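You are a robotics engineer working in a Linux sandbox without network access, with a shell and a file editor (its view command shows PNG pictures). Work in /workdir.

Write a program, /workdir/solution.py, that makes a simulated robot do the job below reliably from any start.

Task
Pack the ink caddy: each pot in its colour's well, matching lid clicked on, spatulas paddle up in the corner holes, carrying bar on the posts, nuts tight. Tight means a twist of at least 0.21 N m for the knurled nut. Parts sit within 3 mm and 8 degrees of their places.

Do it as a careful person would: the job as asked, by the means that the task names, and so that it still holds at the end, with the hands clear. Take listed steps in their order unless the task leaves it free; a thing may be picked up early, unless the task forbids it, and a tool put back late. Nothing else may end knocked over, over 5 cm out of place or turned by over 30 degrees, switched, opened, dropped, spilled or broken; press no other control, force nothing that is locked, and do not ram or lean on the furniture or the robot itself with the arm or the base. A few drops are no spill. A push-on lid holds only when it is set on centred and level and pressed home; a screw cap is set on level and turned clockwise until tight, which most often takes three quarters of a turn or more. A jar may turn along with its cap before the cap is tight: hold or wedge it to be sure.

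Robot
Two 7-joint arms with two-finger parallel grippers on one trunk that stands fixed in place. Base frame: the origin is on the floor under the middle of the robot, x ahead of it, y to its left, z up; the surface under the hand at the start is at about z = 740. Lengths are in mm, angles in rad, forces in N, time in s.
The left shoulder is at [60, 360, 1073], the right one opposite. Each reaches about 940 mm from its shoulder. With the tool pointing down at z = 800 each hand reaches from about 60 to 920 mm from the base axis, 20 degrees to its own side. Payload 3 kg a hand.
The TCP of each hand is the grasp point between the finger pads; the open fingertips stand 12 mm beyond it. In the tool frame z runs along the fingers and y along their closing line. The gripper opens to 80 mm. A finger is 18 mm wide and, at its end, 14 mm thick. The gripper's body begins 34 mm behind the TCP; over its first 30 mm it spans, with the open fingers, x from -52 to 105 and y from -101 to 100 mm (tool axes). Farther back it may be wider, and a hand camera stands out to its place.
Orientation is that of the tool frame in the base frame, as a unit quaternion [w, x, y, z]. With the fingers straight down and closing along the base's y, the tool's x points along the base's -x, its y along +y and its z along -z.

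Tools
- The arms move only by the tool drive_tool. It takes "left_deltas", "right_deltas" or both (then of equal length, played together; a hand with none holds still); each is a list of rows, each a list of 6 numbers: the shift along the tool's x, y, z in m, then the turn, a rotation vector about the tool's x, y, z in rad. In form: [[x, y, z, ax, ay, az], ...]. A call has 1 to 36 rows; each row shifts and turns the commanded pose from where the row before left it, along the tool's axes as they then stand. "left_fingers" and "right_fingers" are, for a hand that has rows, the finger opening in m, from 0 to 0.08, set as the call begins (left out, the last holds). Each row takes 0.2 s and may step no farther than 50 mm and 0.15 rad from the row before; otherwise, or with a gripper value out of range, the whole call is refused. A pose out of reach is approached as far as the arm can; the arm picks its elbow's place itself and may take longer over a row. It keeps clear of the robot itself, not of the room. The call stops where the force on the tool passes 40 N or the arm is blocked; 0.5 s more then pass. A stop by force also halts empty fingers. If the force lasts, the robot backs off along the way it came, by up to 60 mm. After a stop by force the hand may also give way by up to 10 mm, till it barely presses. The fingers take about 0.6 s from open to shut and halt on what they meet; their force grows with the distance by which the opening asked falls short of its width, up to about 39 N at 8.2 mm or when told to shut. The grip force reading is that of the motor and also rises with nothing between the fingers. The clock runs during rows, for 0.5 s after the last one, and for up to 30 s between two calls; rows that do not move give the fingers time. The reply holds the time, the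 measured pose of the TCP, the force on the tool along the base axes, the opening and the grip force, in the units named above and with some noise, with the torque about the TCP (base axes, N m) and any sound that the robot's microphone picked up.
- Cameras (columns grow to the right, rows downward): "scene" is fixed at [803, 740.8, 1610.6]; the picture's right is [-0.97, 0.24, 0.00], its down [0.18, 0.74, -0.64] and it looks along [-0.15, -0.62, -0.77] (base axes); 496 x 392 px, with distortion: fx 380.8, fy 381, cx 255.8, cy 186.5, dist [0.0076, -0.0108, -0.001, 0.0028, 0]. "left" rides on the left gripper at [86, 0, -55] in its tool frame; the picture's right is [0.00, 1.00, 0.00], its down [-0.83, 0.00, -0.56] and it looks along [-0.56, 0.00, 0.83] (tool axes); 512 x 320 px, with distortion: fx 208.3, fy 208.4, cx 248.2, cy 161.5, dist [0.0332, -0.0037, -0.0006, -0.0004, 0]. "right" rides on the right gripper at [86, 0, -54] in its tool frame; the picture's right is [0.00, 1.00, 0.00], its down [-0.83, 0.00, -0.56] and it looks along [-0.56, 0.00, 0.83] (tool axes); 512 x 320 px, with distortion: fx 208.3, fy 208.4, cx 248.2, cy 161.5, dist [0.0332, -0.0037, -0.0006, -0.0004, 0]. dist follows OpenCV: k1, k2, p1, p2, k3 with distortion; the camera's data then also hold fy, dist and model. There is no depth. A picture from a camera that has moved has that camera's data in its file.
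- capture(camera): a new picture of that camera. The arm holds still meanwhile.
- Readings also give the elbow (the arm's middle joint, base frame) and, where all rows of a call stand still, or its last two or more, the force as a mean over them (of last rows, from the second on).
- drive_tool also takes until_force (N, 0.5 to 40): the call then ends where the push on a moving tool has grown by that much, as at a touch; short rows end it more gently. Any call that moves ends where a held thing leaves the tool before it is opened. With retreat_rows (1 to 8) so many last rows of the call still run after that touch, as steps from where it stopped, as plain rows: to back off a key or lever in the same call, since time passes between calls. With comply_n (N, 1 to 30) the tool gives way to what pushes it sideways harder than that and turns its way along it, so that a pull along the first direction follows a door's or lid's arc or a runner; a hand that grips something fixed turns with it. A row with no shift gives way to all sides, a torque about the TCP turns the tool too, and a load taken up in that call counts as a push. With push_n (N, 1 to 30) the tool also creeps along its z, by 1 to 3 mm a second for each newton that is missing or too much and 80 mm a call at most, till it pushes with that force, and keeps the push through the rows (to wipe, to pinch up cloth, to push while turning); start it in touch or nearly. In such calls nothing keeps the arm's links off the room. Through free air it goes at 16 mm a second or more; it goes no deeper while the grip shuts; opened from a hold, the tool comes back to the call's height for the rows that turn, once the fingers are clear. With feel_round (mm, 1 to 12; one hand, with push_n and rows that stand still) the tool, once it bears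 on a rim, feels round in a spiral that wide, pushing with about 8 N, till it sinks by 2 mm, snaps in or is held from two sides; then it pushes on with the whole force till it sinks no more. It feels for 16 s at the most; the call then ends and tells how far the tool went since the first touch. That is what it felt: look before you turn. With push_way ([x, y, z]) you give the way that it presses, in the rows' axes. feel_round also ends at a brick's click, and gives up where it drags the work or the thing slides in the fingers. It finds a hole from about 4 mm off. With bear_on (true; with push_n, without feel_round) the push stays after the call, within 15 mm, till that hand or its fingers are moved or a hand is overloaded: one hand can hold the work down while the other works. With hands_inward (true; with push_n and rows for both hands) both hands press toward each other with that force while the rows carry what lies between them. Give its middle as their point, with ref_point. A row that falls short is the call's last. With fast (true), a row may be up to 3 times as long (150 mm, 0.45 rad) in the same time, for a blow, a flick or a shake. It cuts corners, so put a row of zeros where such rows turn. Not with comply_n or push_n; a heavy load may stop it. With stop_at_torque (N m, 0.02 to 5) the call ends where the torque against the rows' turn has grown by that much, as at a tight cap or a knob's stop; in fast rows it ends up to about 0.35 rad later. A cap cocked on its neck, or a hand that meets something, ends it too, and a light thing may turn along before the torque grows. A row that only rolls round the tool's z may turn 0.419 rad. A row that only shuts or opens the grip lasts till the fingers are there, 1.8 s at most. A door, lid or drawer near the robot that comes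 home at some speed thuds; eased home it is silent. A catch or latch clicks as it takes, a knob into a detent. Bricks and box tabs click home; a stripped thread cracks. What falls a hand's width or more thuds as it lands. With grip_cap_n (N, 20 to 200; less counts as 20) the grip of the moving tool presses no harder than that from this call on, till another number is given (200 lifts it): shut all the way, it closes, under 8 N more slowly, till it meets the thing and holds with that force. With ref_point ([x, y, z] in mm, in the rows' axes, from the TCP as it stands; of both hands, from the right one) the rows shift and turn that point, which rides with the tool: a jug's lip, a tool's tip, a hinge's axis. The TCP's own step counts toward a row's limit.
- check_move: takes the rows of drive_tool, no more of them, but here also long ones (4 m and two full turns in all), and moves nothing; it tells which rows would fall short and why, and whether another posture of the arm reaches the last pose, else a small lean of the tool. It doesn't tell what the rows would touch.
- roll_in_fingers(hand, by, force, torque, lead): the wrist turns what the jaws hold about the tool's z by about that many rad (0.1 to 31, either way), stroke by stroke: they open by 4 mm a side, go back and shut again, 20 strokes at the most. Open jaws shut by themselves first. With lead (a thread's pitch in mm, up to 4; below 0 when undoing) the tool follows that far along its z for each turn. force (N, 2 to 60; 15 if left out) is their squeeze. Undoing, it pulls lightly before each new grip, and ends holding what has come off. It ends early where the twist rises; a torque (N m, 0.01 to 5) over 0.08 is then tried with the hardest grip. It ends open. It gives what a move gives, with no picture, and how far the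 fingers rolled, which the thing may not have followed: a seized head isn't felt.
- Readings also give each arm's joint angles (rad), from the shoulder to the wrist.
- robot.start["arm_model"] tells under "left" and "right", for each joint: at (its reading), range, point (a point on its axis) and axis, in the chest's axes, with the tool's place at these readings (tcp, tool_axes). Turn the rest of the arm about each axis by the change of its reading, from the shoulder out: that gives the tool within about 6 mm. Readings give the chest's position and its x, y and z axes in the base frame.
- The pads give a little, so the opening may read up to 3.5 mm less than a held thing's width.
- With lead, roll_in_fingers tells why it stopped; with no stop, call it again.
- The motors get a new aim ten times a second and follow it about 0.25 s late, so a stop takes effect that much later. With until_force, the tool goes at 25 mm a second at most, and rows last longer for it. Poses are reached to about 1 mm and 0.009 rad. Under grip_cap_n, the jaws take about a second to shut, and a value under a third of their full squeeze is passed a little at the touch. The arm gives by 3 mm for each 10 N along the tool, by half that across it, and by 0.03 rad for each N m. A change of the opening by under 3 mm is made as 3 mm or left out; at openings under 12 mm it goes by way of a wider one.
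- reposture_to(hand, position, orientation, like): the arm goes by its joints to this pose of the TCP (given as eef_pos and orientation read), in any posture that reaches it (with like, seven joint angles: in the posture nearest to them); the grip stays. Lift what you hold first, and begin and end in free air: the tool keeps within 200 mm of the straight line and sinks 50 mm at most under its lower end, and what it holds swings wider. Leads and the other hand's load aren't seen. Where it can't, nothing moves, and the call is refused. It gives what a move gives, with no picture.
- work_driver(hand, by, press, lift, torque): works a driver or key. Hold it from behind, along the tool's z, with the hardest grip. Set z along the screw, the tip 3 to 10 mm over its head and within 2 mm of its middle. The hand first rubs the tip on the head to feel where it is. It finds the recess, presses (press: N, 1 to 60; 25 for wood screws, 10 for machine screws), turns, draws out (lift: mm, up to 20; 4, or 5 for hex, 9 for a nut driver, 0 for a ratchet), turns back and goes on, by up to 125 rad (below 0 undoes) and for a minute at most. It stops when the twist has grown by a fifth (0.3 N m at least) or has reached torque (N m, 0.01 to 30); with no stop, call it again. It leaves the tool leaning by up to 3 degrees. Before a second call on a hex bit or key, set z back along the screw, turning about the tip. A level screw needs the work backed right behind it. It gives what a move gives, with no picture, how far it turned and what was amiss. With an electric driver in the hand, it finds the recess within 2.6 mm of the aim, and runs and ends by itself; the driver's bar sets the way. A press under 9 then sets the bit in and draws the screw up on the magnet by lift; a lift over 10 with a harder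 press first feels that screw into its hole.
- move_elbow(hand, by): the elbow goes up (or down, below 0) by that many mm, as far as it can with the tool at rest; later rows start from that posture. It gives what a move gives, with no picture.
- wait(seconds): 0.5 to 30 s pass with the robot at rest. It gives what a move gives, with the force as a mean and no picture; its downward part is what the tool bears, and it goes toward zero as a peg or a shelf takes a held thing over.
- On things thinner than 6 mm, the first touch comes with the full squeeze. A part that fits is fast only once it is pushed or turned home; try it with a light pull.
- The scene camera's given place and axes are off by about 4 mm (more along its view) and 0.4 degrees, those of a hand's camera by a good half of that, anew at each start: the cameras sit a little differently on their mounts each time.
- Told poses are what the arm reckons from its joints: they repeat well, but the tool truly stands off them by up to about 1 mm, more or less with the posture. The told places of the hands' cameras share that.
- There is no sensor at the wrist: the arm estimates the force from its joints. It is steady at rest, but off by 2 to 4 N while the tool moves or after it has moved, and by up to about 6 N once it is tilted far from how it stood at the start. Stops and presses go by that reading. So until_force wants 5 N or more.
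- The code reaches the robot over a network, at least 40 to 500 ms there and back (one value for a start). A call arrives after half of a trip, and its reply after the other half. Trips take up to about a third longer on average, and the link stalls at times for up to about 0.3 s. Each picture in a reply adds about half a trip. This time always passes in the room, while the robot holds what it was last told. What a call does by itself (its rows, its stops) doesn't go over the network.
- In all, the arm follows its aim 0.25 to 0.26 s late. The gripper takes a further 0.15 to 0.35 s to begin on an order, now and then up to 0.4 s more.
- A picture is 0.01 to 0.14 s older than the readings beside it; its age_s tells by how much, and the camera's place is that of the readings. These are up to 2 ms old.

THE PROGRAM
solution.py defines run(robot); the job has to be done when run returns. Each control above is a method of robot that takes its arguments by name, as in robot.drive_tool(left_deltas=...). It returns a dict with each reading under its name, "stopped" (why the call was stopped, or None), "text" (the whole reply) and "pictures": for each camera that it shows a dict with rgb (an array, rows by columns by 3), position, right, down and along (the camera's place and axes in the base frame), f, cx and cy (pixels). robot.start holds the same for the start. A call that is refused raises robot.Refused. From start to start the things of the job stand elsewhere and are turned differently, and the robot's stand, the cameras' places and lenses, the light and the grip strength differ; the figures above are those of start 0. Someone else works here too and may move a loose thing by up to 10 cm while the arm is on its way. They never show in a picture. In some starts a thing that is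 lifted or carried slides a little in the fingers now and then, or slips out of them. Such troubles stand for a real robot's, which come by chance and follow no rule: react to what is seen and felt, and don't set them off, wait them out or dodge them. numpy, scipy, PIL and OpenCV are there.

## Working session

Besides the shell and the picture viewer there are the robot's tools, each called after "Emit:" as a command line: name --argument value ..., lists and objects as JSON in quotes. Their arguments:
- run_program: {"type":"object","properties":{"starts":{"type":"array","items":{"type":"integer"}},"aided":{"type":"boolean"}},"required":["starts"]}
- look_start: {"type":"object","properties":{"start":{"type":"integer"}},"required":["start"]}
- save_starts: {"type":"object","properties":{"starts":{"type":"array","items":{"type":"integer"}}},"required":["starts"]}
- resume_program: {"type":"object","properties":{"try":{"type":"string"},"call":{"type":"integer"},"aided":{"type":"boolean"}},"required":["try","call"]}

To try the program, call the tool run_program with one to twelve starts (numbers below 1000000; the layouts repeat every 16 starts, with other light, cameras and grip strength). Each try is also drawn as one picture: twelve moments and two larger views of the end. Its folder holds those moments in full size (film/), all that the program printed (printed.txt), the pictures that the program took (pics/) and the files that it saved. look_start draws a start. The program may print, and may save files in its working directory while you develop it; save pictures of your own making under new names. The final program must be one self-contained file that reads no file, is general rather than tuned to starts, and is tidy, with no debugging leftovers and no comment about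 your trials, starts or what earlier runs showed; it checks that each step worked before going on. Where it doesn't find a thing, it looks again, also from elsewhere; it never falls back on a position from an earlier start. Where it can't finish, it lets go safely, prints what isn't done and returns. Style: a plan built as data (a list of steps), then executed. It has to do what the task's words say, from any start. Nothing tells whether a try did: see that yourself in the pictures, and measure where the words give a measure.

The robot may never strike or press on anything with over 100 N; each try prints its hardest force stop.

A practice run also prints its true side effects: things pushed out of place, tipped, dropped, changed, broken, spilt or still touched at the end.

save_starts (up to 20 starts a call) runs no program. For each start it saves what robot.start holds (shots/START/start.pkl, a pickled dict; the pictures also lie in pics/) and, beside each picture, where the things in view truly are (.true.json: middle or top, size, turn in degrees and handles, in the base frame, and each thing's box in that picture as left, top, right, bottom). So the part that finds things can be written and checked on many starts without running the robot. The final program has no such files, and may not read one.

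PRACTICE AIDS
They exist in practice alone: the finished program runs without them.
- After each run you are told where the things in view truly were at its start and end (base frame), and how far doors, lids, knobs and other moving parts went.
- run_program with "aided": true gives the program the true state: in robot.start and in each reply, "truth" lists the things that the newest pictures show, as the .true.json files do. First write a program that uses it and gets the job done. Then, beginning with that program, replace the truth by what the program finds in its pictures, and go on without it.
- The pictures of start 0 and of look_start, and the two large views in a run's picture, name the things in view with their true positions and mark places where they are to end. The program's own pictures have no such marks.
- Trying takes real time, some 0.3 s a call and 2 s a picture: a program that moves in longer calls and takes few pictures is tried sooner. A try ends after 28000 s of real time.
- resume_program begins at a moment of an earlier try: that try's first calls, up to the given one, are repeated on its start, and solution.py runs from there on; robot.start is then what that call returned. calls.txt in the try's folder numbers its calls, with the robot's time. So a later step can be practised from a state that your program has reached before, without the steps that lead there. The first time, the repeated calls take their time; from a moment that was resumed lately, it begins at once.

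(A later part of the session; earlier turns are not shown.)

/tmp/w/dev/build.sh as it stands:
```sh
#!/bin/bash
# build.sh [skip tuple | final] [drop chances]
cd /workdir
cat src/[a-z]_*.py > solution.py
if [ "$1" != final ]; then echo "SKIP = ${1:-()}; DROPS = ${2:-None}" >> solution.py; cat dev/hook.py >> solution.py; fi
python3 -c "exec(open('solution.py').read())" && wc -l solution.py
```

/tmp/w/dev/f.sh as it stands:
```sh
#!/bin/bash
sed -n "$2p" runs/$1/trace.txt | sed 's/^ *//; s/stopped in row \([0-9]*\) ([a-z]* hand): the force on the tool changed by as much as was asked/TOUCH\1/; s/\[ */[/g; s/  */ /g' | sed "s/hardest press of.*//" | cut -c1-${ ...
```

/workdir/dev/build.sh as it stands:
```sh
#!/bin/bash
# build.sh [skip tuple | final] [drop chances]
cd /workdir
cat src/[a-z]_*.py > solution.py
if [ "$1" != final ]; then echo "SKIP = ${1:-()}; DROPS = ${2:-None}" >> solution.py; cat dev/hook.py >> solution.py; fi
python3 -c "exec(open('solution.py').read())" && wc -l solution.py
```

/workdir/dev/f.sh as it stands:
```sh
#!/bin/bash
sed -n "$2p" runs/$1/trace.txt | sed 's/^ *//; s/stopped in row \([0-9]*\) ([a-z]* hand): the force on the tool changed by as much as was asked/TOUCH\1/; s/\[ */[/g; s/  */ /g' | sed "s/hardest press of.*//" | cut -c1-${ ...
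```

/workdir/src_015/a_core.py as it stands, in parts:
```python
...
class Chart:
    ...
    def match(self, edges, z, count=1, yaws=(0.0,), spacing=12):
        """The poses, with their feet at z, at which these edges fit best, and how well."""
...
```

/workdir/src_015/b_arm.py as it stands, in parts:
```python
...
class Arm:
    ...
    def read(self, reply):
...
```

```bash
cd /workdir && python3 - <<'E'
import re,glob,numpy as np
for f in sorted(glob.glob('runs/01[125]_*/trace.txt')):
    L=open(f).read().split('\n')
    for i,l in enumerate(L):
        m=re.match(r'  grip (.*) d\[(.*?)\] r\[(.*?)\] foot',l)
        if m:
            d=np.array(m[2].split(),float); r=np.array(m[3].split(),float)
            if np.abs(d).max()>3.5 or abs(r[1])>6: print(f[5:17],i+1,m[1],d,r[1],l[l.index(' s '):])
E
```

```text
011_start2/t 339 pink lid [ 4.  -0.  -4.1] 1.7  s 0.35 0.45 0.48 0.36 51
012_start112 918 black lid [5.2 0.  1. ] -9.1  s 0.34 0.46 0.42 0.44 36
012_start112 922 black lid [-7.9 -0.   1. ] 8.4  s 0.44 0.54 0.53 0.40 51
012_start114 462 yellow lid [0.3 0.1 1. ] -6.3  s 0.48 0.51 0.61 0.55 31
012_start115 760 spatula [-6.9 -0.1 -2.9] 9.2  s 0.60 0.73 0.66 0.66 52
012_start115 824 spatula [-6.   0.1 -1.3] 9.0  s 0.57 0.68 0.69 0.50 58
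012_start115 904 spatula [-6.9  0.  -1.1] 8.6  s 0.58 0.71 0.69 0.46 58
012_start116 1574 spatula [-4.9 -0.   2.5] 6.3  s 0.42 0.49 0.46 0.53 39
012_start117 1137 spatula [-9.2 -0.2 11.5] 2.7  s 0.22 0.48 0.46 0.32 44
012_start117 1141 spatula [-6.3 -0.1 11.3] 33.1  s 0.28 0.39 0.45 0.41 34
012_start117 1150 spatula [-0.1  0.3 12. ] -30.2  s 0.20 0.39 0.40 0.40 45
012_start117 1167 spatula [ 6.9 -0.1  5.1] -9.3  s 0.37 0.49 0.46 0.49 39
015_start131 231 green pot [-8.1  0.2 13.9] -0.1  s 0.12 0.40 0.64 0.36 117
```

```bash
cd /workdir && dev/f.sh 015_start133 544,580 150 | grep -v "^#"; dev/f.sh 015_start136 680,712 150 | grep -v "^#"; python3 dev/drops.py . $(cd runs; ls -d 015*) | cut -c1-250 | head -40
```

```text
== seat spatula [640.9 504.7 752.0 y-1.4 t0.1]
hunt []
hunted []
measure spatula [641.6 504.7 751.9 y3.6 t0.1] d[0.7 -0. -0.1] s0.61 n98
measure spatula [570.4 510.3 752.0 y1.5 t0.1] d[4. 5.2 -0. ] s0.10 n98
!! LOST spatula [566.4 505.2 752.0 y-3.3 t0.1]
hunt ['spatula']
measure spatula [641.0 504.6 751.8 y-0.8 t0.1] d[-0.6 -0.1 -0.1] s0.58 n344
rummage spatula #312 at [566.4 505.1] mid [566. 504.8 810.3] t0 0.55 0.55 0.55 | other 0.42
pin_down
pinned spatula [566.3 504.8 752.3 y-2.3 t0.2] 0.55/t0 0.55/t0 0.55/t0
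hunted []
measure spatula [641.8 504.7 751.7 y2.5 t0.1] d[0.7 0.1 -0.1] s0.63 n96
measure spatula [566.6 505.4 752.3 y-0.1 t0.1] d[0.4 0.5 -0. ] s0.65 n28
pick spatula left cost 2.1 (0, 0, 97) (0, 0, 0) [641.7 504.8 853.7 y2.5 t0.1]
set_down [62.0 136.0 6.0 y0.0 t0.0]
== screw_on nut [453.6 82.0 739.9 y0.0 t0.0]
hunt []
hunted []
measure nut [459.0 85.8 740.0 y0.0 t0.0] d[5.4 3.8 0. ] s0.09 n70
!! LOST nut [453.6 82.0 739.9 y0.0 t0.0]
hunt ['nut']
measure nut [483.9 -62.7 751.7 y0.0 t0.0] d[1.1 1.2 -0.1] s0.68 n214
rummage nut #385 at [453.6 82. ] mid [377.8 116.2 747.4] t2 0.72 0.71 0.35 | other 0.35
pin_down
pinned nut [378.0 115.9 740.1 y0.0 t0.0] 0.69/t0 0.69/t1
hunted []
measure nut [378.3 115.4 740.1 y0.0 t0.0] d[0.3 -0.4 0. ] s0.72 n70
pick nut left cost 0.1 (0, 0, 10.5) (230, 0, 0) [378.3 115.4 755.1 y-130.0 t0.0]
131 L285 green pot REAL #164:0.63 PIN [422 280 740 t0] 0.64 pick(c0 l0) > AGAIN
131 L325 red pot REAL #189:0.56 PIN [789 295 753 t0] 0.61 pick(c0 l0) > OK
133 L130 pink pot REAL #78:0.66 PIN [517 82 753 t0] 0.68 pick(c0 l0) > OK
134 L127 blue pot REAL #75:0.74 PIN [500 111 752 t0] 0.74 pick(c0 l0) > OK
136 L99 blue pot REAL #59:0.60 PIN [627 375 753 t0] 0.61 pick(c3 l0) > OK
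136 L510 spatula REAL #293:0.57 PIN [640 -340 751 t0] 0.57 pick(c2 l0) > OK
137 L238 green pot REAL #135:0.76 PIN [718 275 752 t0] 0.75 pick(c0 l0) > OK
137 L554 spatula REAL #321:0.60 PIN [690 404 752 t0] 0.67 pick(c2 l0) > OK
139 L395 pink lid REAL #230:0.67 PIN [673 -133 751 t0] 0.67 pick(c0 l0) > OK
139 L470 blue lid REAL #275:0.72 PIN [556 -93 751 t0] 0.66 pick(c0 l0) > OK
140 L239 red pot REAL #135:0.80 PIN [776 219 758 t18] 0.82 pick(c8 l18) > OK
140 L501 spatula REAL #292:0.55 PIN [565 -291 752 t0] 0.56 pick(c2 l0) > OK
```

```bash
cd /workdir && dev/build.sh "()" "{'pot':.35,'lid':.4,'spatula':.5,'carrying bar':.45,'nut':.6}"
```

```text
1810 solution.py
```

Emit:
run_program --starts '[143,144,145,146,147,148,149,150,151,152,153,154]'

```text
start 143: the program ran to its end; ended at 3033 s after 1095 calls; force stops 0; side effects: none; picture: runs/016_start143/film.png
truly, at the start (base frame, mm): red ink pot middle [481.0, 163.0, 777.0], turned -24.0 degrees; yellow ink pot middle [481.0, 280.0, 777.0], turned -34.0 degrees; blue ink pot middle [653.0, 362.0, 777.0], turned -159.0 degrees; green ink pot middle [759.0, 366.0, 777.0], turned 176.0 degrees; black ink pot middle [580.0, 292.0, 777.0], turned 11.0 degrees; pink ink pot middle [531.0, 370.0, 777.0], turned -90.0 degrees; pot spatula middle [566.0, 455.0, 810.0], turned -90.0 degrees; pot spatula middle [641.0, 455.0, 810.0], turned -90.0 degrees; pot spatula middle [566.0, -340.0, 810.0], turned -90.0 degrees; pot spatula middle [641.0, -340.0, 810.0], turned -90.0 degrees; carrying bar middle [783.0, 60.0, 765.0], turned -90.0 degrees; red lid middle [531.0, -253.0, 758.0], turned -90.0 degrees; yellow lid middle [691.0, -166.0, 758.0], turned -8.0 degrees; blue lid middle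 [748.0, -265.0, 758.0], turned 103.0 degrees; green lid middle [578.0, -152.0, 758.0], turned 118.0 degrees; black lid middle [608.0, -251.0, 758.0], turned 10.0 degrees
truly, at the end (base frame, mm): red ink pot middle [695.0, 133.0, 783.0], turned -13.0 degrees; yellow ink pot middle [695.0, 60.0, 783.0], turned -44.0 degrees; blue ink pot middle [695.0, -13.0, 783.0], turned 171.0 degrees; green ink pot middle [615.0, 133.0, 783.0], turned 156.0 degrees; black ink pot middle [615.0, 59.0, 783.0], turned 2.0 degrees; pink ink pot middle [615.0, -13.0, 783.0], turned -110.0 degrees; pot spatula middle [589.0, 196.0, 816.0], turned -90.0 degrees; pot spatula middle [713.0, 197.0, 816.0], turned 161.0 degrees; pot spatula middle [590.0, -76.0, 816.0], turned 90.0 degrees; pot spatula middle [713.0, -76.0, 816.0], turned 155.0 degrees; carrying bar middle [461.0, -22.0, 745.0], turned -90.0 degrees; red lid middle [695.0, 133.0, 806.0], turned -24.0 degrees; yellow lid middle [618.0, -165.0, 758.0], turned 173.0 degrees; blue lid middle [695.0, -13.0, 806.0], turned 114.0 degrees; green lid middle [615.0, 133.0, 806.0], turned 137.0 degrees; black lid middle [615.0, 59.0, 806.0], turned 34.0 degrees
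failed yellow lid
failed carrying bar
failed nut
Not done: yellow lid, carrying bar, nut
real 3858 cpu 657 troubles 53

start 144: the program ran to its end; ended at 2302 s after 879 calls; force stops 0; side effects: none; picture: runs/016_start144/film.png
truly, at the start (base frame, mm): red ink pot middle [811.0, 335.0, 777.0], turned -90.0 degrees; yellow ink pot middle [631.0, 335.0, 777.0], turned -90.0 degrees; blue ink pot middle [756.0, 405.0, 777.0], turned -40.0 degrees; green ink pot middle [874.0, 408.0, 777.0], turned -54.0 degrees; black ink pot middle [721.0, 335.0, 777.0], turned -90.0 degrees; pink ink pot middle [616.0, 424.0, 777.0], turned -11.0 degrees; pot spatula middle [666.0, 505.0, 810.0], turned -90.0 degrees; pot spatula middle [741.0, 505.0, 810.0], turned -90.0 degrees; pot spatula middle [666.0, -290.0, 810.0], turned -90.0 degrees; pot spatula middle [741.0, -290.0, 810.0], turned -90.0 degrees; carrying bar middle [883.0, 110.0, 765.0], turned -90.0 degrees; red lid middle [631.0, -203.0, 758.0], turned -90.0 degrees; yellow lid middle [866.0, -203.0, 758.0], turned 85.0 degrees; blue lid middle [594.0, -125.0, 758.0], turned -149.0 degrees; green lid middle [721.0, -115.0, 758.0], turned -90.0 degrees; black lid middle [721.0, -203.0, 758.0], turned -90.0 degrees
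truly, at the end (base frame, mm): red ink pot middle [796.0, 183.0, 783.0], turned -123.0 degrees; yellow ink pot middle [796.0, 111.0, 783.0], turned 4.0 degrees; blue ink pot middle [795.0, 38.0, 783.0], turned -119.0 degrees; green ink pot middle [716.0, 185.0, 783.0], turned -8.0 degrees; black ink pot middle [716.0, 110.0, 783.0], turned -110.0 degrees; pink ink pot middle [716.0, 37.0, 783.0], turned -41.0 degrees; pot spatula middle [689.0, 246.0, 816.0], turned -89.0 degrees; pot spatula middle [854.0, 259.0, 758.0], turned 7.0 degrees; pot spatula middle [689.0, -25.0, 816.0], turned -90.0 degrees; pot spatula middle [813.0, -25.0, 816.0], turned 26.0 degrees; carrying bar middle [751.0, 110.0, 849.0], turned -90.0 degrees; red lid middle [796.0, 183.0, 806.0], turned -90.0 degrees; yellow lid middle [796.0, 111.0, 806.0], turned 155.0 degrees; blue lid middle [795.0, 38.0, 806.0], turned -169.0 degrees; green lid middle [716.0, 185.0, 806.0], turned -59.0 degrees; black lid middle [716.0, 110.0, 806.0], turned 10.0 degrees
the spatula is not found
The caddy is packed.
real 3166 cpu 393 troubles 32

start 145: the program ran to its end; ended at 1751 s after 700 calls; force stops 0; side effects: none; picture: runs/016_start145/film.png
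truly, at the start (base frame, mm): red ink pot middle [557.0, 210.0, 777.0], turned -78.0 degrees; yellow ink pot middle [581.0, 335.0, 777.0], turned -90.0 degrees; blue ink pot middle [826.0, 401.0, 777.0], turned 106.0 degrees; green ink pot middle [741.0, 416.0, 777.0], turned -5.0 degrees; black ink pot middle [648.0, 314.0, 777.0], turned -2.0 degrees; pink ink pot middle [584.0, 409.0, 777.0], turned 11.0 degrees; pot spatula middle [616.0, 505.0, 810.0], turned -90.0 degrees; pot spatula middle [691.0, 505.0, 810.0], turned -90.0 degrees; pot spatula middle [616.0, -290.0, 810.0], turned -90.0 degrees; pot spatula middle [691.0, -290.0, 810.0], turned -90.0 degrees; carrying bar middle [833.0, 110.0, 765.0], turned -90.0 degrees; red lid middle [558.0, -197.0, 758.0], turned -173.0 degrees; yellow lid middle [761.0, -203.0, 758.0], turned -90.0 degrees; blue lid middle [581.0, -115.0, 758.0], turned -90.0 degrees; green lid middle [671.0, -115.0, 758.0], turned -90.0 degrees; black lid middle [671.0, -203.0, 758.0], turned -90.0 degrees
truly, at the end (base frame, mm): red ink pot middle [747.0, 185.0, 783.0], turned -78.0 degrees; yellow ink pot middle [745.0, 111.0, 783.0], turned -91.0 degrees; blue ink pot middle [746.0, 37.0, 783.0], turned 34.0 degrees; green ink pot middle [667.0, 184.0, 783.0], turned -12.0 degrees; black ink pot middle [666.0, 110.0, 783.0], turned -18.0 degrees; pink ink pot middle [666.0, 36.0, 783.0], turned -40.0 degrees; pot spatula middle [641.0, 246.0, 816.0], turned -121.0 degrees; pot spatula middle [763.0, 247.0, 816.0], turned -90.0 degrees; pot spatula middle [461.0, 4.0, 746.0], turned 115.0 degrees; pot spatula middle [763.0, -26.0, 816.0], turned -91.0 degrees; carrying bar middle [703.0, 111.0, 849.0], turned -90.0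 degrees; red lid middle [747.0, 185.0, 806.0], turned 147.0 degrees; yellow lid middle [745.0, 111.0, 806.0], turned 20.0 degrees; blue lid middle [746.0, 37.0, 806.0], turned -50.0 degrees; green lid middle [667.0, 184.0, 806.0], turned -24.0 degrees; black lid middle [666.0, 110.0, 806.0], turned -70.0 degrees
failed spatula
Not done: spatula
real 2257 cpu 185 troubles 34

start 146: the program ran to its end; ended at 1958 s after 761 calls; force stops 0; side effects: none; picture: runs/016_start146/film.png
truly, at the start (base frame, mm): red ink pot middle [811.0, 285.0, 777.0], turned -90.0 degrees; yellow ink pot middle [603.0, 226.0, 777.0], turned 162.0 degrees; blue ink pot middle [699.0, 360.0, 777.0], turned -91.0 degrees; green ink pot middle [811.0, 370.0, 777.0], turned -90.0 degrees; black ink pot middle [721.0, 285.0, 777.0], turned -90.0 degrees; pink ink pot middle [594.0, 293.0, 777.0], turned -92.0 degrees; pot spatula middle [666.0, 455.0, 810.0], turned -90.0 degrees; pot spatula middle [741.0, 455.0, 810.0], turned -90.0 degrees; pot spatula middle [666.0, -340.0, 810.0], turned -90.0 degrees; pot spatula middle [741.0, -340.0, 810.0], turned -90.0 degrees; carrying bar middle [883.0, 60.0, 765.0], turned -90.0 degrees; red lid middle [631.0, -253.0, 758.0], turned -90.0 degrees; yellow lid middle [861.0, -259.0, 758.0], turned 4.0 degrees; blue lid middle [649.0, -171.0, 758.0], turned 100.0 degrees; green lid middle [721.0, -165.0, 758.0], turned -90.0 degrees; black lid middle [721.0, -253.0, 758.0], turned -90.0 degrees
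truly, at the end (base frame, mm): red ink pot middle [795.0, 136.0, 783.0], turned -170.0 degrees; yellow ink pot middle [795.0, 62.0, 783.0], turned 152.0 degrees; blue ink pot middle [796.0, -13.0, 783.0], turned 169.0 degrees; green ink pot middle [715.0, 134.0, 783.0], turned -112.0 degrees; black ink pot middle [714.0, 62.0, 783.0], turned -110.0 degrees; pink ink pot middle [716.0, -12.0, 783.0], turned -111.0 degrees; pot spatula middle [688.0, 196.0, 816.0], turned -90.0 degrees; pot spatula middle [812.0, 197.0, 816.0], turned -96.0 degrees; pot spatula middle [689.0, -74.0, 816.0], turned 89.0 degrees; pot spatula middle [813.0, -75.0, 816.0], turned -156.0 degrees; carrying bar middle [860.0, 61.0, 762.0], turned -90.0 degrees; red lid middle [795.0, 136.0, 806.0], turned 0.0 degrees; yellow lid middle [795.0, 62.0, 806.0], turned 69.0 degrees; blue lid middle [796.0, -13.0, 806.0], turned -139.0 degrees; green lid middle [715.0, 134.0, 806.0], turned -72.0 degrees; black lid middle [714.0, 62.0, 806.0], turned -70.0 degrees
failed carrying bar
failed carrying bar
Not done: carrying bar
real 2665 cpu 290 troubles 39

start 147: the program ran to its end; ended at 2011 s after 964 calls; force stops 1, the hardest at 40 N; side effects: none; picture: runs/016_start147/film.png
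truly, at the start (base frame, mm): red ink pot middle [711.0, 335.0, 777.0], turned -90.0 degrees; yellow ink pot middle [506.0, 244.0, 777.0], turned -166.0 degrees; blue ink pot middle [543.0, 311.0, 777.0], turned -89.0 degrees; green ink pot middle [730.0, 434.0, 777.0], turned 56.0 degrees; black ink pot middle [621.0, 335.0, 777.0], turned -90.0 degrees; pink ink pot middle [556.0, 405.0, 777.0], turned 14.0 degrees; pot spatula middle [566.0, 505.0, 810.0], turned -90.0 degrees; pot spatula middle [641.0, 505.0, 810.0], turned -90.0 degrees; pot spatula middle [566.0, -290.0, 810.0], turned -90.0 degrees; pot spatula middle [641.0, -290.0, 810.0], turned -90.0 degrees; carrying bar middle [783.0, 110.0, 765.0], turned -90.0 degrees; red lid middle [501.0, -210.0, 758.0], turned -122.0 degrees; yellow lid middle [706.0, -187.0, 758.0], turned 6.0 degrees; blue lid middle [484.0, -110.0, 758.0], turned 175.0 degrees; green lid middle [621.0, -115.0, 758.0], turned -90.0 degrees; black lid middle [604.0, -217.0, 758.0], turned -123.0 degrees
truly, at the end (base frame, mm): red ink pot middle [695.0, 183.0, 783.0], turned -100.0 degrees; yellow ink pot middle [696.0, 111.0, 783.0], turned 174.0 degrees; blue ink pot middle [694.0, 36.0, 783.0], turned 144.0 degrees; green ink pot middle [616.0, 185.0, 783.0], turned 56.0 degrees; black ink pot middle [400.0, 300.0, 764.0], turned -85.0 degrees; pink ink pot middle [616.0, 36.0, 783.0], turned 21.0 degrees; pot spatula middle [590.0, 247.0, 816.0], turned -90.0 degrees; pot spatula middle [713.0, 247.0, 816.0], turned -90.0 degrees; pot spatula middle [589.0, -25.0, 816.0], turned -88.0 degrees; pot spatula middle [713.0, -25.0, 816.0], turned -90.0 degrees; carrying bar middle [652.0, 111.0, 849.0], turned -90.0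 degrees; red lid middle [695.0, 183.0, 806.0], turned -75.0 degrees; yellow lid middle [696.0, 111.0, 806.0], turned 25.0 degrees; blue lid middle [694.0, 36.0, 806.0], turned 165.0 degrees; green lid middle [616.0, 185.0, 806.0], turned -80.0 degrees; black lid middle [594.0, -175.0, 758.0], turned 162.0 degrees
failed black pot
failed black lid
failed nut
Not done: black pot, black lid, nut
real 2603 cpu 313 troubles 33

start 148: the program ran to its end; ended at 1916 s after 684 calls; force stops 0; side effects: none; picture: runs/016_start148/film.png
truly, at the start (base frame, mm): red ink pot middle [811.0, 335.0, 777.0], turned -90.0 degrees; yellow ink pot middle [631.0, 335.0, 777.0], turned -90.0 degrees; blue ink pot middle [721.0, 420.0, 777.0], turned -90.0 degrees; green ink pot middle [837.0, 408.0, 777.0], turned 120.0 degrees; black ink pot middle [727.0, 344.0, 777.0], turned 92.0 degrees; pink ink pot middle [581.0, 417.0, 777.0], turned 47.0 degrees; pot spatula middle [666.0, 505.0, 810.0], turned -90.0 degrees; pot spatula middle [741.0, 505.0, 810.0], turned -90.0 degrees; pot spatula middle [666.0, -290.0, 810.0], turned -90.0 degrees; pot spatula middle [741.0, -290.0, 810.0], turned -90.0 degrees; carrying bar middle [883.0, 110.0, 765.0], turned -90.0 degrees; red lid middle [631.0, -203.0, 758.0], turned -90.0 degrees; yellow lid middle [867.0, -218.0, 758.0], turned 50.0 degrees; blue lid middle [631.0, -115.0, 758.0], turned -90.0 degrees; green lid middle [721.0, -115.0, 758.0], turned -90.0 degrees; black lid middle [721.0, -203.0, 758.0], turned -90.0 degrees
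truly, at the end (base frame, mm): red ink pot middle [795.0, 182.0, 783.0], turned -99.0 degrees; yellow ink pot middle [796.0, 109.0, 783.0], turned -110.0 degrees; blue ink pot middle [794.0, 35.0, 783.0], turned -140.0 degrees; green ink pot middle [716.0, 183.0, 783.0], turned 120.0 degrees; black ink pot middle [714.0, 110.0, 783.0], turned 82.0 degrees; pink ink pot middle [714.0, 37.0, 783.0], turned 17.0 degrees; pot spatula middle [689.0, 246.0, 816.0], turned -93.0 degrees; pot spatula middle [814.0, 246.0, 816.0], turned -92.0 degrees; pot spatula middle [689.0, -25.0, 816.0], turned -90.0 degrees; pot spatula middle [812.0, -27.0, 816.0], turned -89.0 degrees; carrying bar middle [643.0, 141.0, 757.0], turned -90.0 degrees; red lid middle [795.0, 182.0, 806.0], turned -60.0 degrees; yellow lid middle [796.0, 109.0, 806.0], turned 100.0 degrees; blue lid middle [794.0, 35.0, 806.0], turned -1.0 degrees; green lid middle [716.0, 183.0, 806.0], turned -89.0 degrees; black lid middle [714.0, 110.0, 806.0], turned 10.0 degrees
failed carrying bar
failed carrying bar
Not done: carrying bar
real 2764 cpu 312 troubles 30

start 149: the program ran to its end; ended at 1698 s after 709 calls; force stops 0; side effects: none; picture: runs/016_start149/film.png
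truly, at the start (base frame, mm): red ink pot middle [712.0, 439.0, 777.0], turned 16.0 degrees; yellow ink pot middle [553.0, 345.0, 777.0], turned -65.0 degrees; blue ink pot middle [621.0, 420.0, 777.0], turned -90.0 degrees; green ink pot middle [779.0, 353.0, 777.0], turned -10.0 degrees; black ink pot middle [621.0, 335.0, 777.0], turned -90.0 degrees; pink ink pot middle [516.0, 242.0, 777.0], turned -4.0 degrees; pot spatula middle [566.0, 505.0, 810.0], turned -90.0 degrees; pot spatula middle [641.0, 505.0, 810.0], turned -90.0 degrees; pot spatula middle [566.0, -290.0, 810.0], turned -90.0 degrees; pot spatula middle [641.0, -290.0, 810.0], turned -90.0 degrees; carrying bar middle [783.0, 110.0, 765.0], turned -90.0 degrees; red lid middle [531.0, -203.0, 758.0], turned -90.0 degrees; yellow lid middle [754.0, -206.0, 758.0], turned -148.0 degrees; blue lid middle [531.0, -115.0, 758.0], turned -90.0 degrees; green lid middle [621.0, -115.0, 758.0], turned -90.0 degrees; black lid middle [621.0, -203.0, 758.0], turned -90.0 degrees
truly, at the end (base frame, mm): red ink pot middle [695.0, 184.0, 783.0], turned 16.0 degrees; yellow ink pot middle [695.0, 111.0, 783.0], turned -75.0 degrees; blue ink pot middle [695.0, 36.0, 783.0], turned -101.0 degrees; green ink pot middle [616.0, 184.0, 783.0], turned -30.0 degrees; black ink pot middle [615.0, 111.0, 783.0], turned -110.0 degrees; pink ink pot middle [616.0, 37.0, 783.0], turned -15.0 degrees; pot spatula middle [590.0, 246.0, 816.0], turned -99.0 degrees; pot spatula middle [713.0, 246.0, 816.0], turned 34.0 degrees; pot spatula middle [589.0, -25.0, 816.0], turned 65.0 degrees; pot spatula middle [713.0, -26.0, 816.0], turned 143.0 degrees; carrying bar middle [651.0, 110.0, 849.0], turned -90.0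 degrees; red lid middle [695.0, 184.0, 806.0], turned -30.0 degrees; yellow lid middle [695.0, 111.0, 806.0], turned 82.0 degrees; blue lid middle [695.0, 36.0, 806.0], turned -90.0 degrees; green lid middle [616.0, 184.0, 806.0], turned -70.0 degrees; black lid middle [615.0, 111.0, 806.0], turned -64.0 degrees
The caddy is packed.
real 2144 cpu 166 troubles 29

start 150: the program ran to its end; ended at 1625 s after 617 calls; force stops 0; side effects: none; picture: runs/016_start150/film.png
truly, at the start (base frame, mm): red ink pot middle [698.0, 273.0, 777.0], turned 48.0 degrees; yellow ink pot middle [531.0, 235.0, 777.0], turned -90.0 degrees; blue ink pot middle [510.0, 135.0, 777.0], turned 81.0 degrees; green ink pot middle [614.0, 322.0, 777.0], turned -136.0 degrees; black ink pot middle [621.0, 235.0, 777.0], turned -90.0 degrees; pink ink pot middle [531.0, 320.0, 777.0], turned -90.0 degrees; pot spatula middle [566.0, 405.0, 810.0], turned -90.0 degrees; pot spatula middle [641.0, 405.0, 810.0], turned -90.0 degrees; pot spatula middle [566.0, -390.0, 810.0], turned -90.0 degrees; pot spatula middle [641.0, -390.0, 810.0], turned -90.0 degrees; carrying bar middle [783.0, 10.0, 765.0], turned -90.0 degrees; red lid middle [501.0, -303.0, 758.0], turned -120.0 degrees; yellow lid middle [711.0, -303.0, 758.0], turned -90.0 degrees; blue lid middle [500.0, -197.0, 758.0], turned 101.0 degrees; green lid middle [621.0, -215.0, 758.0], turned -90.0 degrees; black lid middle [595.0, -304.0, 758.0], turned 89.0 degrees
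truly, at the end (base frame, mm): red ink pot middle [695.0, 83.0, 783.0], turned 37.0 degrees; yellow ink pot middle [696.0, 11.0, 783.0], turned -120.0 degrees; blue ink pot middle [695.0, -63.0, 783.0], turned 73.0 degrees; green ink pot middle [616.0, 84.0, 783.0], turned -156.0 degrees; black ink pot middle [615.0, 11.0, 783.0], turned -111.0 degrees; pink ink pot middle [616.0, -63.0, 783.0], turned -110.0 degrees; pot spatula middle [589.0, 147.0, 816.0], turned -79.0 degrees; pot spatula middle [712.0, 145.0, 816.0], turned -90.0 degrees; pot spatula middle [589.0, -127.0, 816.0], turned -88.0 degrees; pot spatula middle [712.0, -125.0, 816.0], turned -90.0 degrees; carrying bar middle [651.0, 10.0, 849.0], turned -90.0 degrees; red lid middle [695.0, 83.0, 806.0], turned -70.0 degrees; yellow lid middle [696.0, 11.0, 806.0], turned -70.0 degrees; blue lid middle [695.0, -63.0, 806.0], turned 98.0 degrees; green lid middle [616.0, 84.0, 806.0], turned -69.0 degrees; black lid middle [615.0, 11.0, 806.0], turned 120.0 degrees
The caddy is packed.
real 2029 cpu 116 troubles 23

start 151: the program ran to its end; ended at 1696 s after 637 calls; force stops 1, the hardest at 40 N; side effects: none; picture: runs/016_start151/film.png
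truly, at the start (base frame, mm): red ink pot middle [691.0, 239.0, 777.0], turned 66.0 degrees; yellow ink pot middle [490.0, 230.0, 777.0], turned -114.0 degrees; blue ink pot middle [736.0, 332.0, 777.0], turned 12.0 degrees; green ink pot middle [615.0, 235.0, 777.0], turned -106.0 degrees; black ink pot middle [779.0, 258.0, 777.0], turned -98.0 degrees; pink ink pot middle [639.0, 320.0, 777.0], turned -5.0 degrees; pot spatula middle [566.0, 405.0, 810.0], turned -90.0 degrees; pot spatula middle [641.0, 405.0, 810.0], turned -90.0 degrees; pot spatula middle [566.0, -390.0, 810.0], turned -90.0 degrees; pot spatula middle [641.0, -390.0, 810.0], turned -90.0 degrees; carrying bar middle [783.0, 10.0, 765.0], turned -90.0 degrees; red lid middle [522.0, -277.0, 758.0], turned -171.0 degrees; yellow lid middle [719.0, -305.0, 758.0], turned 86.0 degrees; blue lid middle [487.0, -193.0, 758.0], turned 161.0 degrees; green lid middle [581.0, -201.0, 758.0], turned 89.0 degrees; black lid middle [604.0, -284.0, 758.0], turned 103.0 degrees
truly, at the end (base frame, mm): red ink pot middle [695.0, 83.0, 783.0], turned 96.0 degrees; yellow ink pot middle [695.0, 9.0, 783.0], turned -84.0 degrees; blue ink pot middle [695.0, -64.0, 783.0], turned 2.0 degrees; green ink pot middle [616.0, 83.0, 783.0], turned -116.0 degrees; black ink pot middle [616.0, 10.0, 783.0], turned -95.0 degrees; pink ink pot middle [615.0, -63.0, 783.0], turned -65.0 degrees; pot spatula middle [590.0, 145.0, 816.0], turned -90.0 degrees; pot spatula middle [714.0, 146.0, 816.0], turned -89.0 degrees; pot spatula middle [589.0, -127.0, 816.0], turned -106.0 degrees; pot spatula middle [713.0, -127.0, 816.0], turned -91.0 degrees; carrying bar middle [651.0, 10.0, 849.0], turned -90.0 degrees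; red lid middle [695.0, 83.0, 806.0], turned -164.0 degrees; yellow lid middle [695.0, 9.0, 806.0], turned 153.0 degrees; blue lid middle [695.0, -64.0, 806.0], turned -159.0 degrees; green lid middle [616.0, 83.0, 806.0], turned 109.0 degrees; black lid middle [616.0, 10.0, 806.0], turned 143.0 degrees
The caddy is packed.
real 2143 cpu 139 troubles 26

start 152: the program ran to its end; ended at 2509 s after 1226 calls; force stops 0; side effects: none; picture: runs/016_start152/film.png
truly, at the start (base frame, mm): red ink pot middle [771.0, 305.0, 777.0], turned 92.0 degrees; yellow ink pot middle [503.0, 210.0, 777.0], turned 6.0 degrees; blue ink pot middle [621.0, 370.0, 777.0], turned -90.0 degrees; green ink pot middle [518.0, 302.0, 777.0], turned -74.0 degrees; black ink pot middle [621.0, 285.0, 777.0], turned -90.0 degrees; pink ink pot middle [554.0, 374.0, 777.0], turned 83.0 degrees; pot spatula middle [566.0, 455.0, 810.0], turned -90.0 degrees; pot spatula middle [641.0, 455.0, 810.0], turned -90.0 degrees; pot spatula middle [566.0, -340.0, 810.0], turned -90.0 degrees; pot spatula middle [641.0, -340.0, 810.0], turned -90.0 degrees; carrying bar middle [783.0, 60.0, 765.0], turned -90.0 degrees; red lid middle [531.0, -253.0, 758.0], turned -90.0 degrees; yellow lid middle [711.0, -253.0, 758.0], turned -90.0 degrees; blue lid middle [531.0, -165.0, 758.0], turned -90.0 degrees; green lid middle [621.0, -165.0, 758.0], turned -90.0 degrees; black lid middle [621.0, -253.0, 758.0], turned -90.0 degrees
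truly, at the end (base frame, mm): red ink pot middle [697.0, 135.0, 783.0], turned 12.0 degrees; yellow ink pot middle [696.0, 59.0, 783.0], turned 3.0 degrees; blue ink pot middle [696.0, -13.0, 783.0], turned 144.0 degrees; green ink pot middle [616.0, 135.0, 783.0], turned -74.0 degrees; black ink pot middle [615.0, 61.0, 783.0], turned -151.0 degrees; pink ink pot middle [616.0, -14.0, 783.0], turned 53.0 degrees; pot spatula middle [589.0, 195.0, 816.0], turned -85.0 degrees; pot spatula middle [713.0, 196.0, 816.0], turned -91.0 degrees; pot spatula middle [590.0, -76.0, 816.0], turned -90.0 degrees; pot spatula middle [713.0, -76.0, 816.0], turned 157.0 degrees; carrying bar middle [652.0, 60.0, 849.0], turned -90.0 degrees; red lid middle [697.0, 135.0, 806.0], turned -90.0 degrees; yellow lid middle [696.0, 59.0, 806.0], turned -70.0 degrees; blue lid middle [696.0, -13.0, 806.0], turned -49.0 degrees; green lid middle [616.0, 135.0, 806.0], turned -72.0 degrees; black lid middle [615.0, 61.0, 807.0], turned 139.0 degrees
failed black lid
the nut is not found
Not done: black lid
real 3338 cpu 397 troubles 42

start 153: the program ran to its end; ended at 2002 s after 856 calls; force stops 0; side effects: none; picture: runs/016_start153/film.png
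truly, at the start (base frame, mm): red ink pot middle [747.0, 243.0, 777.0], turned -117.0 degrees; yellow ink pot middle [568.0, 223.0, 777.0], turned -55.0 degrees; blue ink pot middle [671.0, 320.0, 777.0], turned -90.0 degrees; green ink pot middle [774.0, 319.0, 777.0], turned -157.0 degrees; black ink pot middle [671.0, 235.0, 777.0], turned -90.0 degrees; pink ink pot middle [553.0, 332.0, 777.0], turned 66.0 degrees; pot spatula middle [616.0, 405.0, 810.0], turned -90.0 degrees; pot spatula middle [691.0, 405.0, 810.0], turned -90.0 degrees; pot spatula middle [616.0, -390.0, 810.0], turned -90.0 degrees; pot spatula middle [691.0, -390.0, 810.0], turned -90.0 degrees; carrying bar middle [833.0, 10.0, 765.0], turned -90.0 degrees; red lid middle [532.0, -258.0, 758.0], turned -99.0 degrees; yellow lid middle [825.0, -307.0, 758.0], turned -65.0 degrees; blue lid middle [534.0, -169.0, 758.0], turned 167.0 degrees; green lid middle [671.0, -215.0, 758.0], turned -90.0 degrees; black lid middle [671.0, -303.0, 758.0], turned -90.0 degrees
truly, at the end (base frame, mm): red ink pot middle [745.0, 83.0, 783.0], turned -88.0 degrees; yellow ink pot middle [744.0, 10.0, 783.0], turned -66.0 degrees; blue ink pot middle [745.0, -63.0, 783.0], turned -180.0 degrees; green ink pot middle [665.0, 84.0, 783.0], turned 153.0 degrees; black ink pot middle [665.0, 10.0, 783.0], turned -111.0 degrees; pink ink pot middle [666.0, -64.0, 783.0], turned -4.0 degrees; pot spatula middle [639.0, 146.0, 816.0], turned -90.0 degrees; pot spatula middle [763.0, 146.0, 816.0], turned -90.0 degrees; pot spatula middle [639.0, -126.0, 816.0], turned -90.0 degrees; pot spatula middle [762.0, -127.0, 816.0], turned 106.0 degrees; carrying bar middle [701.0, 9.0, 849.0], turned -90.0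 degrees; red lid middle [745.0, 83.0, 806.0], turned 30.0 degrees; yellow lid middle [744.0, 10.0, 806.0], turned -45.0 degrees; blue lid middle [745.0, -63.0, 806.0], turned 172.0 degrees; green lid middle [665.0, 84.0, 806.0], turned -86.0 degrees; black lid middle [665.0, 10.0, 806.0], turned -113.0 degrees
The caddy is packed.
real 2621 cpu 230 troubles 38

start 154: the program ran to its end; ended at 2165 s after 892 calls; force stops 0; side effects: none; picture: runs/016_start154/film.png
truly, at the start (base frame, mm): red ink pot middle [868.0, 402.0, 777.0], turned 67.0 degrees; yellow ink pot middle [607.0, 327.0, 777.0], turned -83.0 degrees; blue ink pot middle [721.0, 470.0, 777.0], turned -90.0 degrees; green ink pot middle [811.0, 470.0, 777.0], turned -90.0 degrees; black ink pot middle [703.0, 400.0, 777.0], turned 135.0 degrees; pink ink pot middle [594.0, 474.0, 777.0], turned 75.0 degrees; pot spatula middle [666.0, 555.0, 810.0], turned -90.0 degrees; pot spatula middle [741.0, 555.0, 810.0], turned -90.0 degrees; pot spatula middle [666.0, -240.0, 810.0], turned -90.0 degrees; pot spatula middle [741.0, -240.0, 810.0], turned -90.0 degrees; carrying bar middle [883.0, 160.0, 765.0], turned -90.0 degrees; red lid middle [615.0, -143.0, 758.0], turned -33.0 degrees; yellow lid middle [811.0, -153.0, 758.0], turned -90.0 degrees; blue lid middle [606.0, -43.0, 758.0], turned -139.0 degrees; green lid middle [721.0, -65.0, 758.0], turned -90.0 degrees; black lid middle [721.0, -153.0, 758.0], turned -90.0 degrees
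truly, at the end (base frame, mm): red ink pot middle [797.0, 234.0, 783.0], turned 127.0 degrees; green ink pot middle [717.0, 235.0, 783.0], turned -100.0 degrees; black ink pot middle [716.0, 161.0, 783.0], turned 114.0 degrees; pink ink pot middle [715.0, 88.0, 783.0], turned 52.0 degrees; pot spatula middle [691.0, 299.0, 816.0], turned -91.0 degrees; pot spatula middle [614.0, -107.0, 758.0], turned 30.0 degrees; pot spatula middle [688.0, 26.0, 816.0], turned 123.0 degrees; pot spatula middle [813.0, 26.0, 816.0], turned 91.0 degrees; carrying bar middle [752.0, 162.0, 849.0], turned -90.0 degrees; red lid middle [797.0, 234.0, 806.0], turned -5.0 degrees; yellow lid middle [796.0, 161.0, 806.0], turned -90.0 degrees; blue lid middle [795.0, 87.0, 806.0], turned -139.0 degrees; green lid middle [717.0, 235.0, 806.0], turned -80.0 degrees; black lid middle [716.0, 161.0, 806.0], turned -90.0 degrees; pink lid middle [715.0, 88.0, 806.0], turned -179.0 degrees; knurled nut middle [753.0, 297.0, 863.0], turned 109.0 degrees
failed spatula
Not done: spatula
real 3111 cpu 372 troubles 32
```

```bash
cd /workdir && python3 dev/drops.py . $(cd runs; ls -d 016*) > /tmp/d.txt; wc -l /tmp/d.txt; grep -c "> OK$" /tmp/d.txt; grep -v "> OK$" /tmp/d.txt | cut -c1-330
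```

```text
108 /tmp/d.txt
76
143 L495 yellow lid #290:0.65 PIN [726 -21 805 t131] 0.61 pick(c2 l7) via !is_not_where_it_was_le #327:0.82 PIN [653 -182 765 t179] 0.82 pick(c21 l52) via !arm_does_not_reach_its via !arm_does_not_reach_its via !arm_does_not_reach_its via !is_not_where_it_was_le . PIN [619 -165 765 t179] 0.81 !cannot_be_fetched FAILED
143 L844 spatula #501:0.71 PIN [737 -164 757 t77] 0.74 pick(c33 l10) via pick(c28 l55) > !is_not_where_it_was via !arm_does_not_reach_its via AGAIN
143 L1603 carrying bar #966:0.73 PIN [462 -21 739 t3] 0.67 !cannot_be_gripped_wher** FAILED
143 L1717 nut #1034:0.78 PIN [667 -54 792 t179] 0.79 !cannot_be_fetched !cannot_be_gripped_wher* FAILED
144 L73 carrying bar #45:0.60 PIN [885 109 759 t1] 0.63 pick(c29 l18) via OK
144 L1005 spatula #595:0.50 no 0.44 #607:0.42 no 0.41 . no 0.44 . no 0.41 .*** no 0.30 .** no 0.37 .**** !is_not_found pick(c5 l0) > AGAIN
144 L1348 nut #837:0.68 PIN [603 -94 751 t0] 0.68 pick(c1 l0) OK
145 L73 carrying bar #45:0.75 PIN [833 108 760 t0] 0.73 pick(c7 l10) via OK
145 L817 spatula #478:0.67 PIN [495 -66 746 t90] 0.71 pick(c45 l2) !met_something_above_th pick(c43 l2) !met_something_above_th pick(c42 l2) !met_something_above_th FAILED
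145 L1083 nut #637:0.75 PIN [517 -72 744 t28] 0.78 #637:0.58 PIN [408 -20 745 t89] 0.71 pick(c12 l29) via pick(c0 l0) OK
146 L95 carrying bar #56:0.67 PIN [861 59 757 t20] 0.63 !cannot_be_gripped_wher* FAILED
146 L1192 nut #705:0.50 PIN [568 -56 753 t90] 0.55 pick(c14 l35) via pick(c5 l0) OK
147 L246 black pot #143:0.73 PIN [425 302 764 t90] 0.71 !arm_does_not_reach_its** FAILED
147 L730 black lid #430:0.73 PIN [594 -205 750 t0] 0.66 pick(c1 l0) via pick(c0 l0) via pick(c0 l0) via pick(c0 l0) via pick(c0 l0) via pick(c0 l0) via !cannot_be_fetched pick(c2 l0) via pick(c0 l0) via pick(c0 l0) via pick(c0 l0) via pick(c0 l0) via pick(c0 l0) via !cannot_be_fetched pick(c0 l0) via pick(c0 l0) via pick(c0 l0) 
147 L1446 nut #853:0.70 PIN [651 323 768 t179] 0.74 !cannot_be_fetched** FAILED
148 L74 carrying bar #46:0.72 PIN [634 111 751 t0] 0.71 pick(c1302 l1) !met_something_above_th pick(c1304 l1) !met_something_above_th pick(c1305 l1) !met_something_above_th FAILED
149 L1067 nut #636:0.69 PIN [521 328 751 t0] 0.71 pick(c0 l0) OK
150 L73 carrying bar #46:0.67 PIN [683 -0 776 t1] 0.68 pick(c21 l13) via OK
150 L903 nut #520:0.67 PIN [622 260 751 t0] 0.66 pick(c1 l0) OK
150 L982 nut #575:0.66 PIN [479 -24 751 t0] 0.66 pick(c0 l0) OK
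152 L75 carrying bar #46:0.80 PIN [574 61 775 t0] 0.73 pick(c21 l10) via OK
152 L150 blue pot #88:0.73 PIN [770 121 776 t92] 0.73 pick(c8 l11) via AGAIN
152 L638 black lid #371:0.74 PIN [498 65 765 t179] 0.78 pick(c15 l36) via AGAIN
152 L1735 nut #1054:0.39 no 0.32 #1066:0.45 no 0.38 . no 0.29 .* no 0.32 .* no 0.39 . no 0.26 .******* !is_not_found pick(c0 l0) OK
153 L1053 spatula #626:0.59 PIN [692 404 751 t0] 0.63 pick(c2 l0) > AGAIN
153 L1241 nut #736:0.74 PIN [527 144 751 t0] 0.71 pick(c0 l0) OK
153 L1323 nut #799:0.70 PIN [703 -161 752 t0] 0.67 pick(c162 l32) via pick(c0 l0) OK
154 L73 carrying bar #46:0.76 PIN [670 215 775 t0] 0.78 pick(c17 l19) via OK
154 L727 spatula #427:0.69 PIN [675 17 782 t90] 0.72 pick(c1208 l2) via AGAIN
154 L768 spatula REAL #451:0.59 PIN [657 10 781 t89] 0.72 pick(c1219 l2) via AGAIN
154 L978 spatula #572:0.56 PIN [796 522 757 t89] 0.67 pick(c22 l2) via pick(c16 l2) via pick(c16 l1) via pick(c15 l2) via pick(c15 l1) via pick(c16 l2) via !cannot_be_fetched pick(c17 l3) via pick(c4 l3) via AGAIN
154 L1204 spatula REAL #716:0.65 PIN [611 -58 757 t90] 0.65 pick(c3 l3) via pick(c16 l1) via pick(c1 l2) via pick(c16 l1) via pick(c17 l1) via !cannot_be_fetched FAILED
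```

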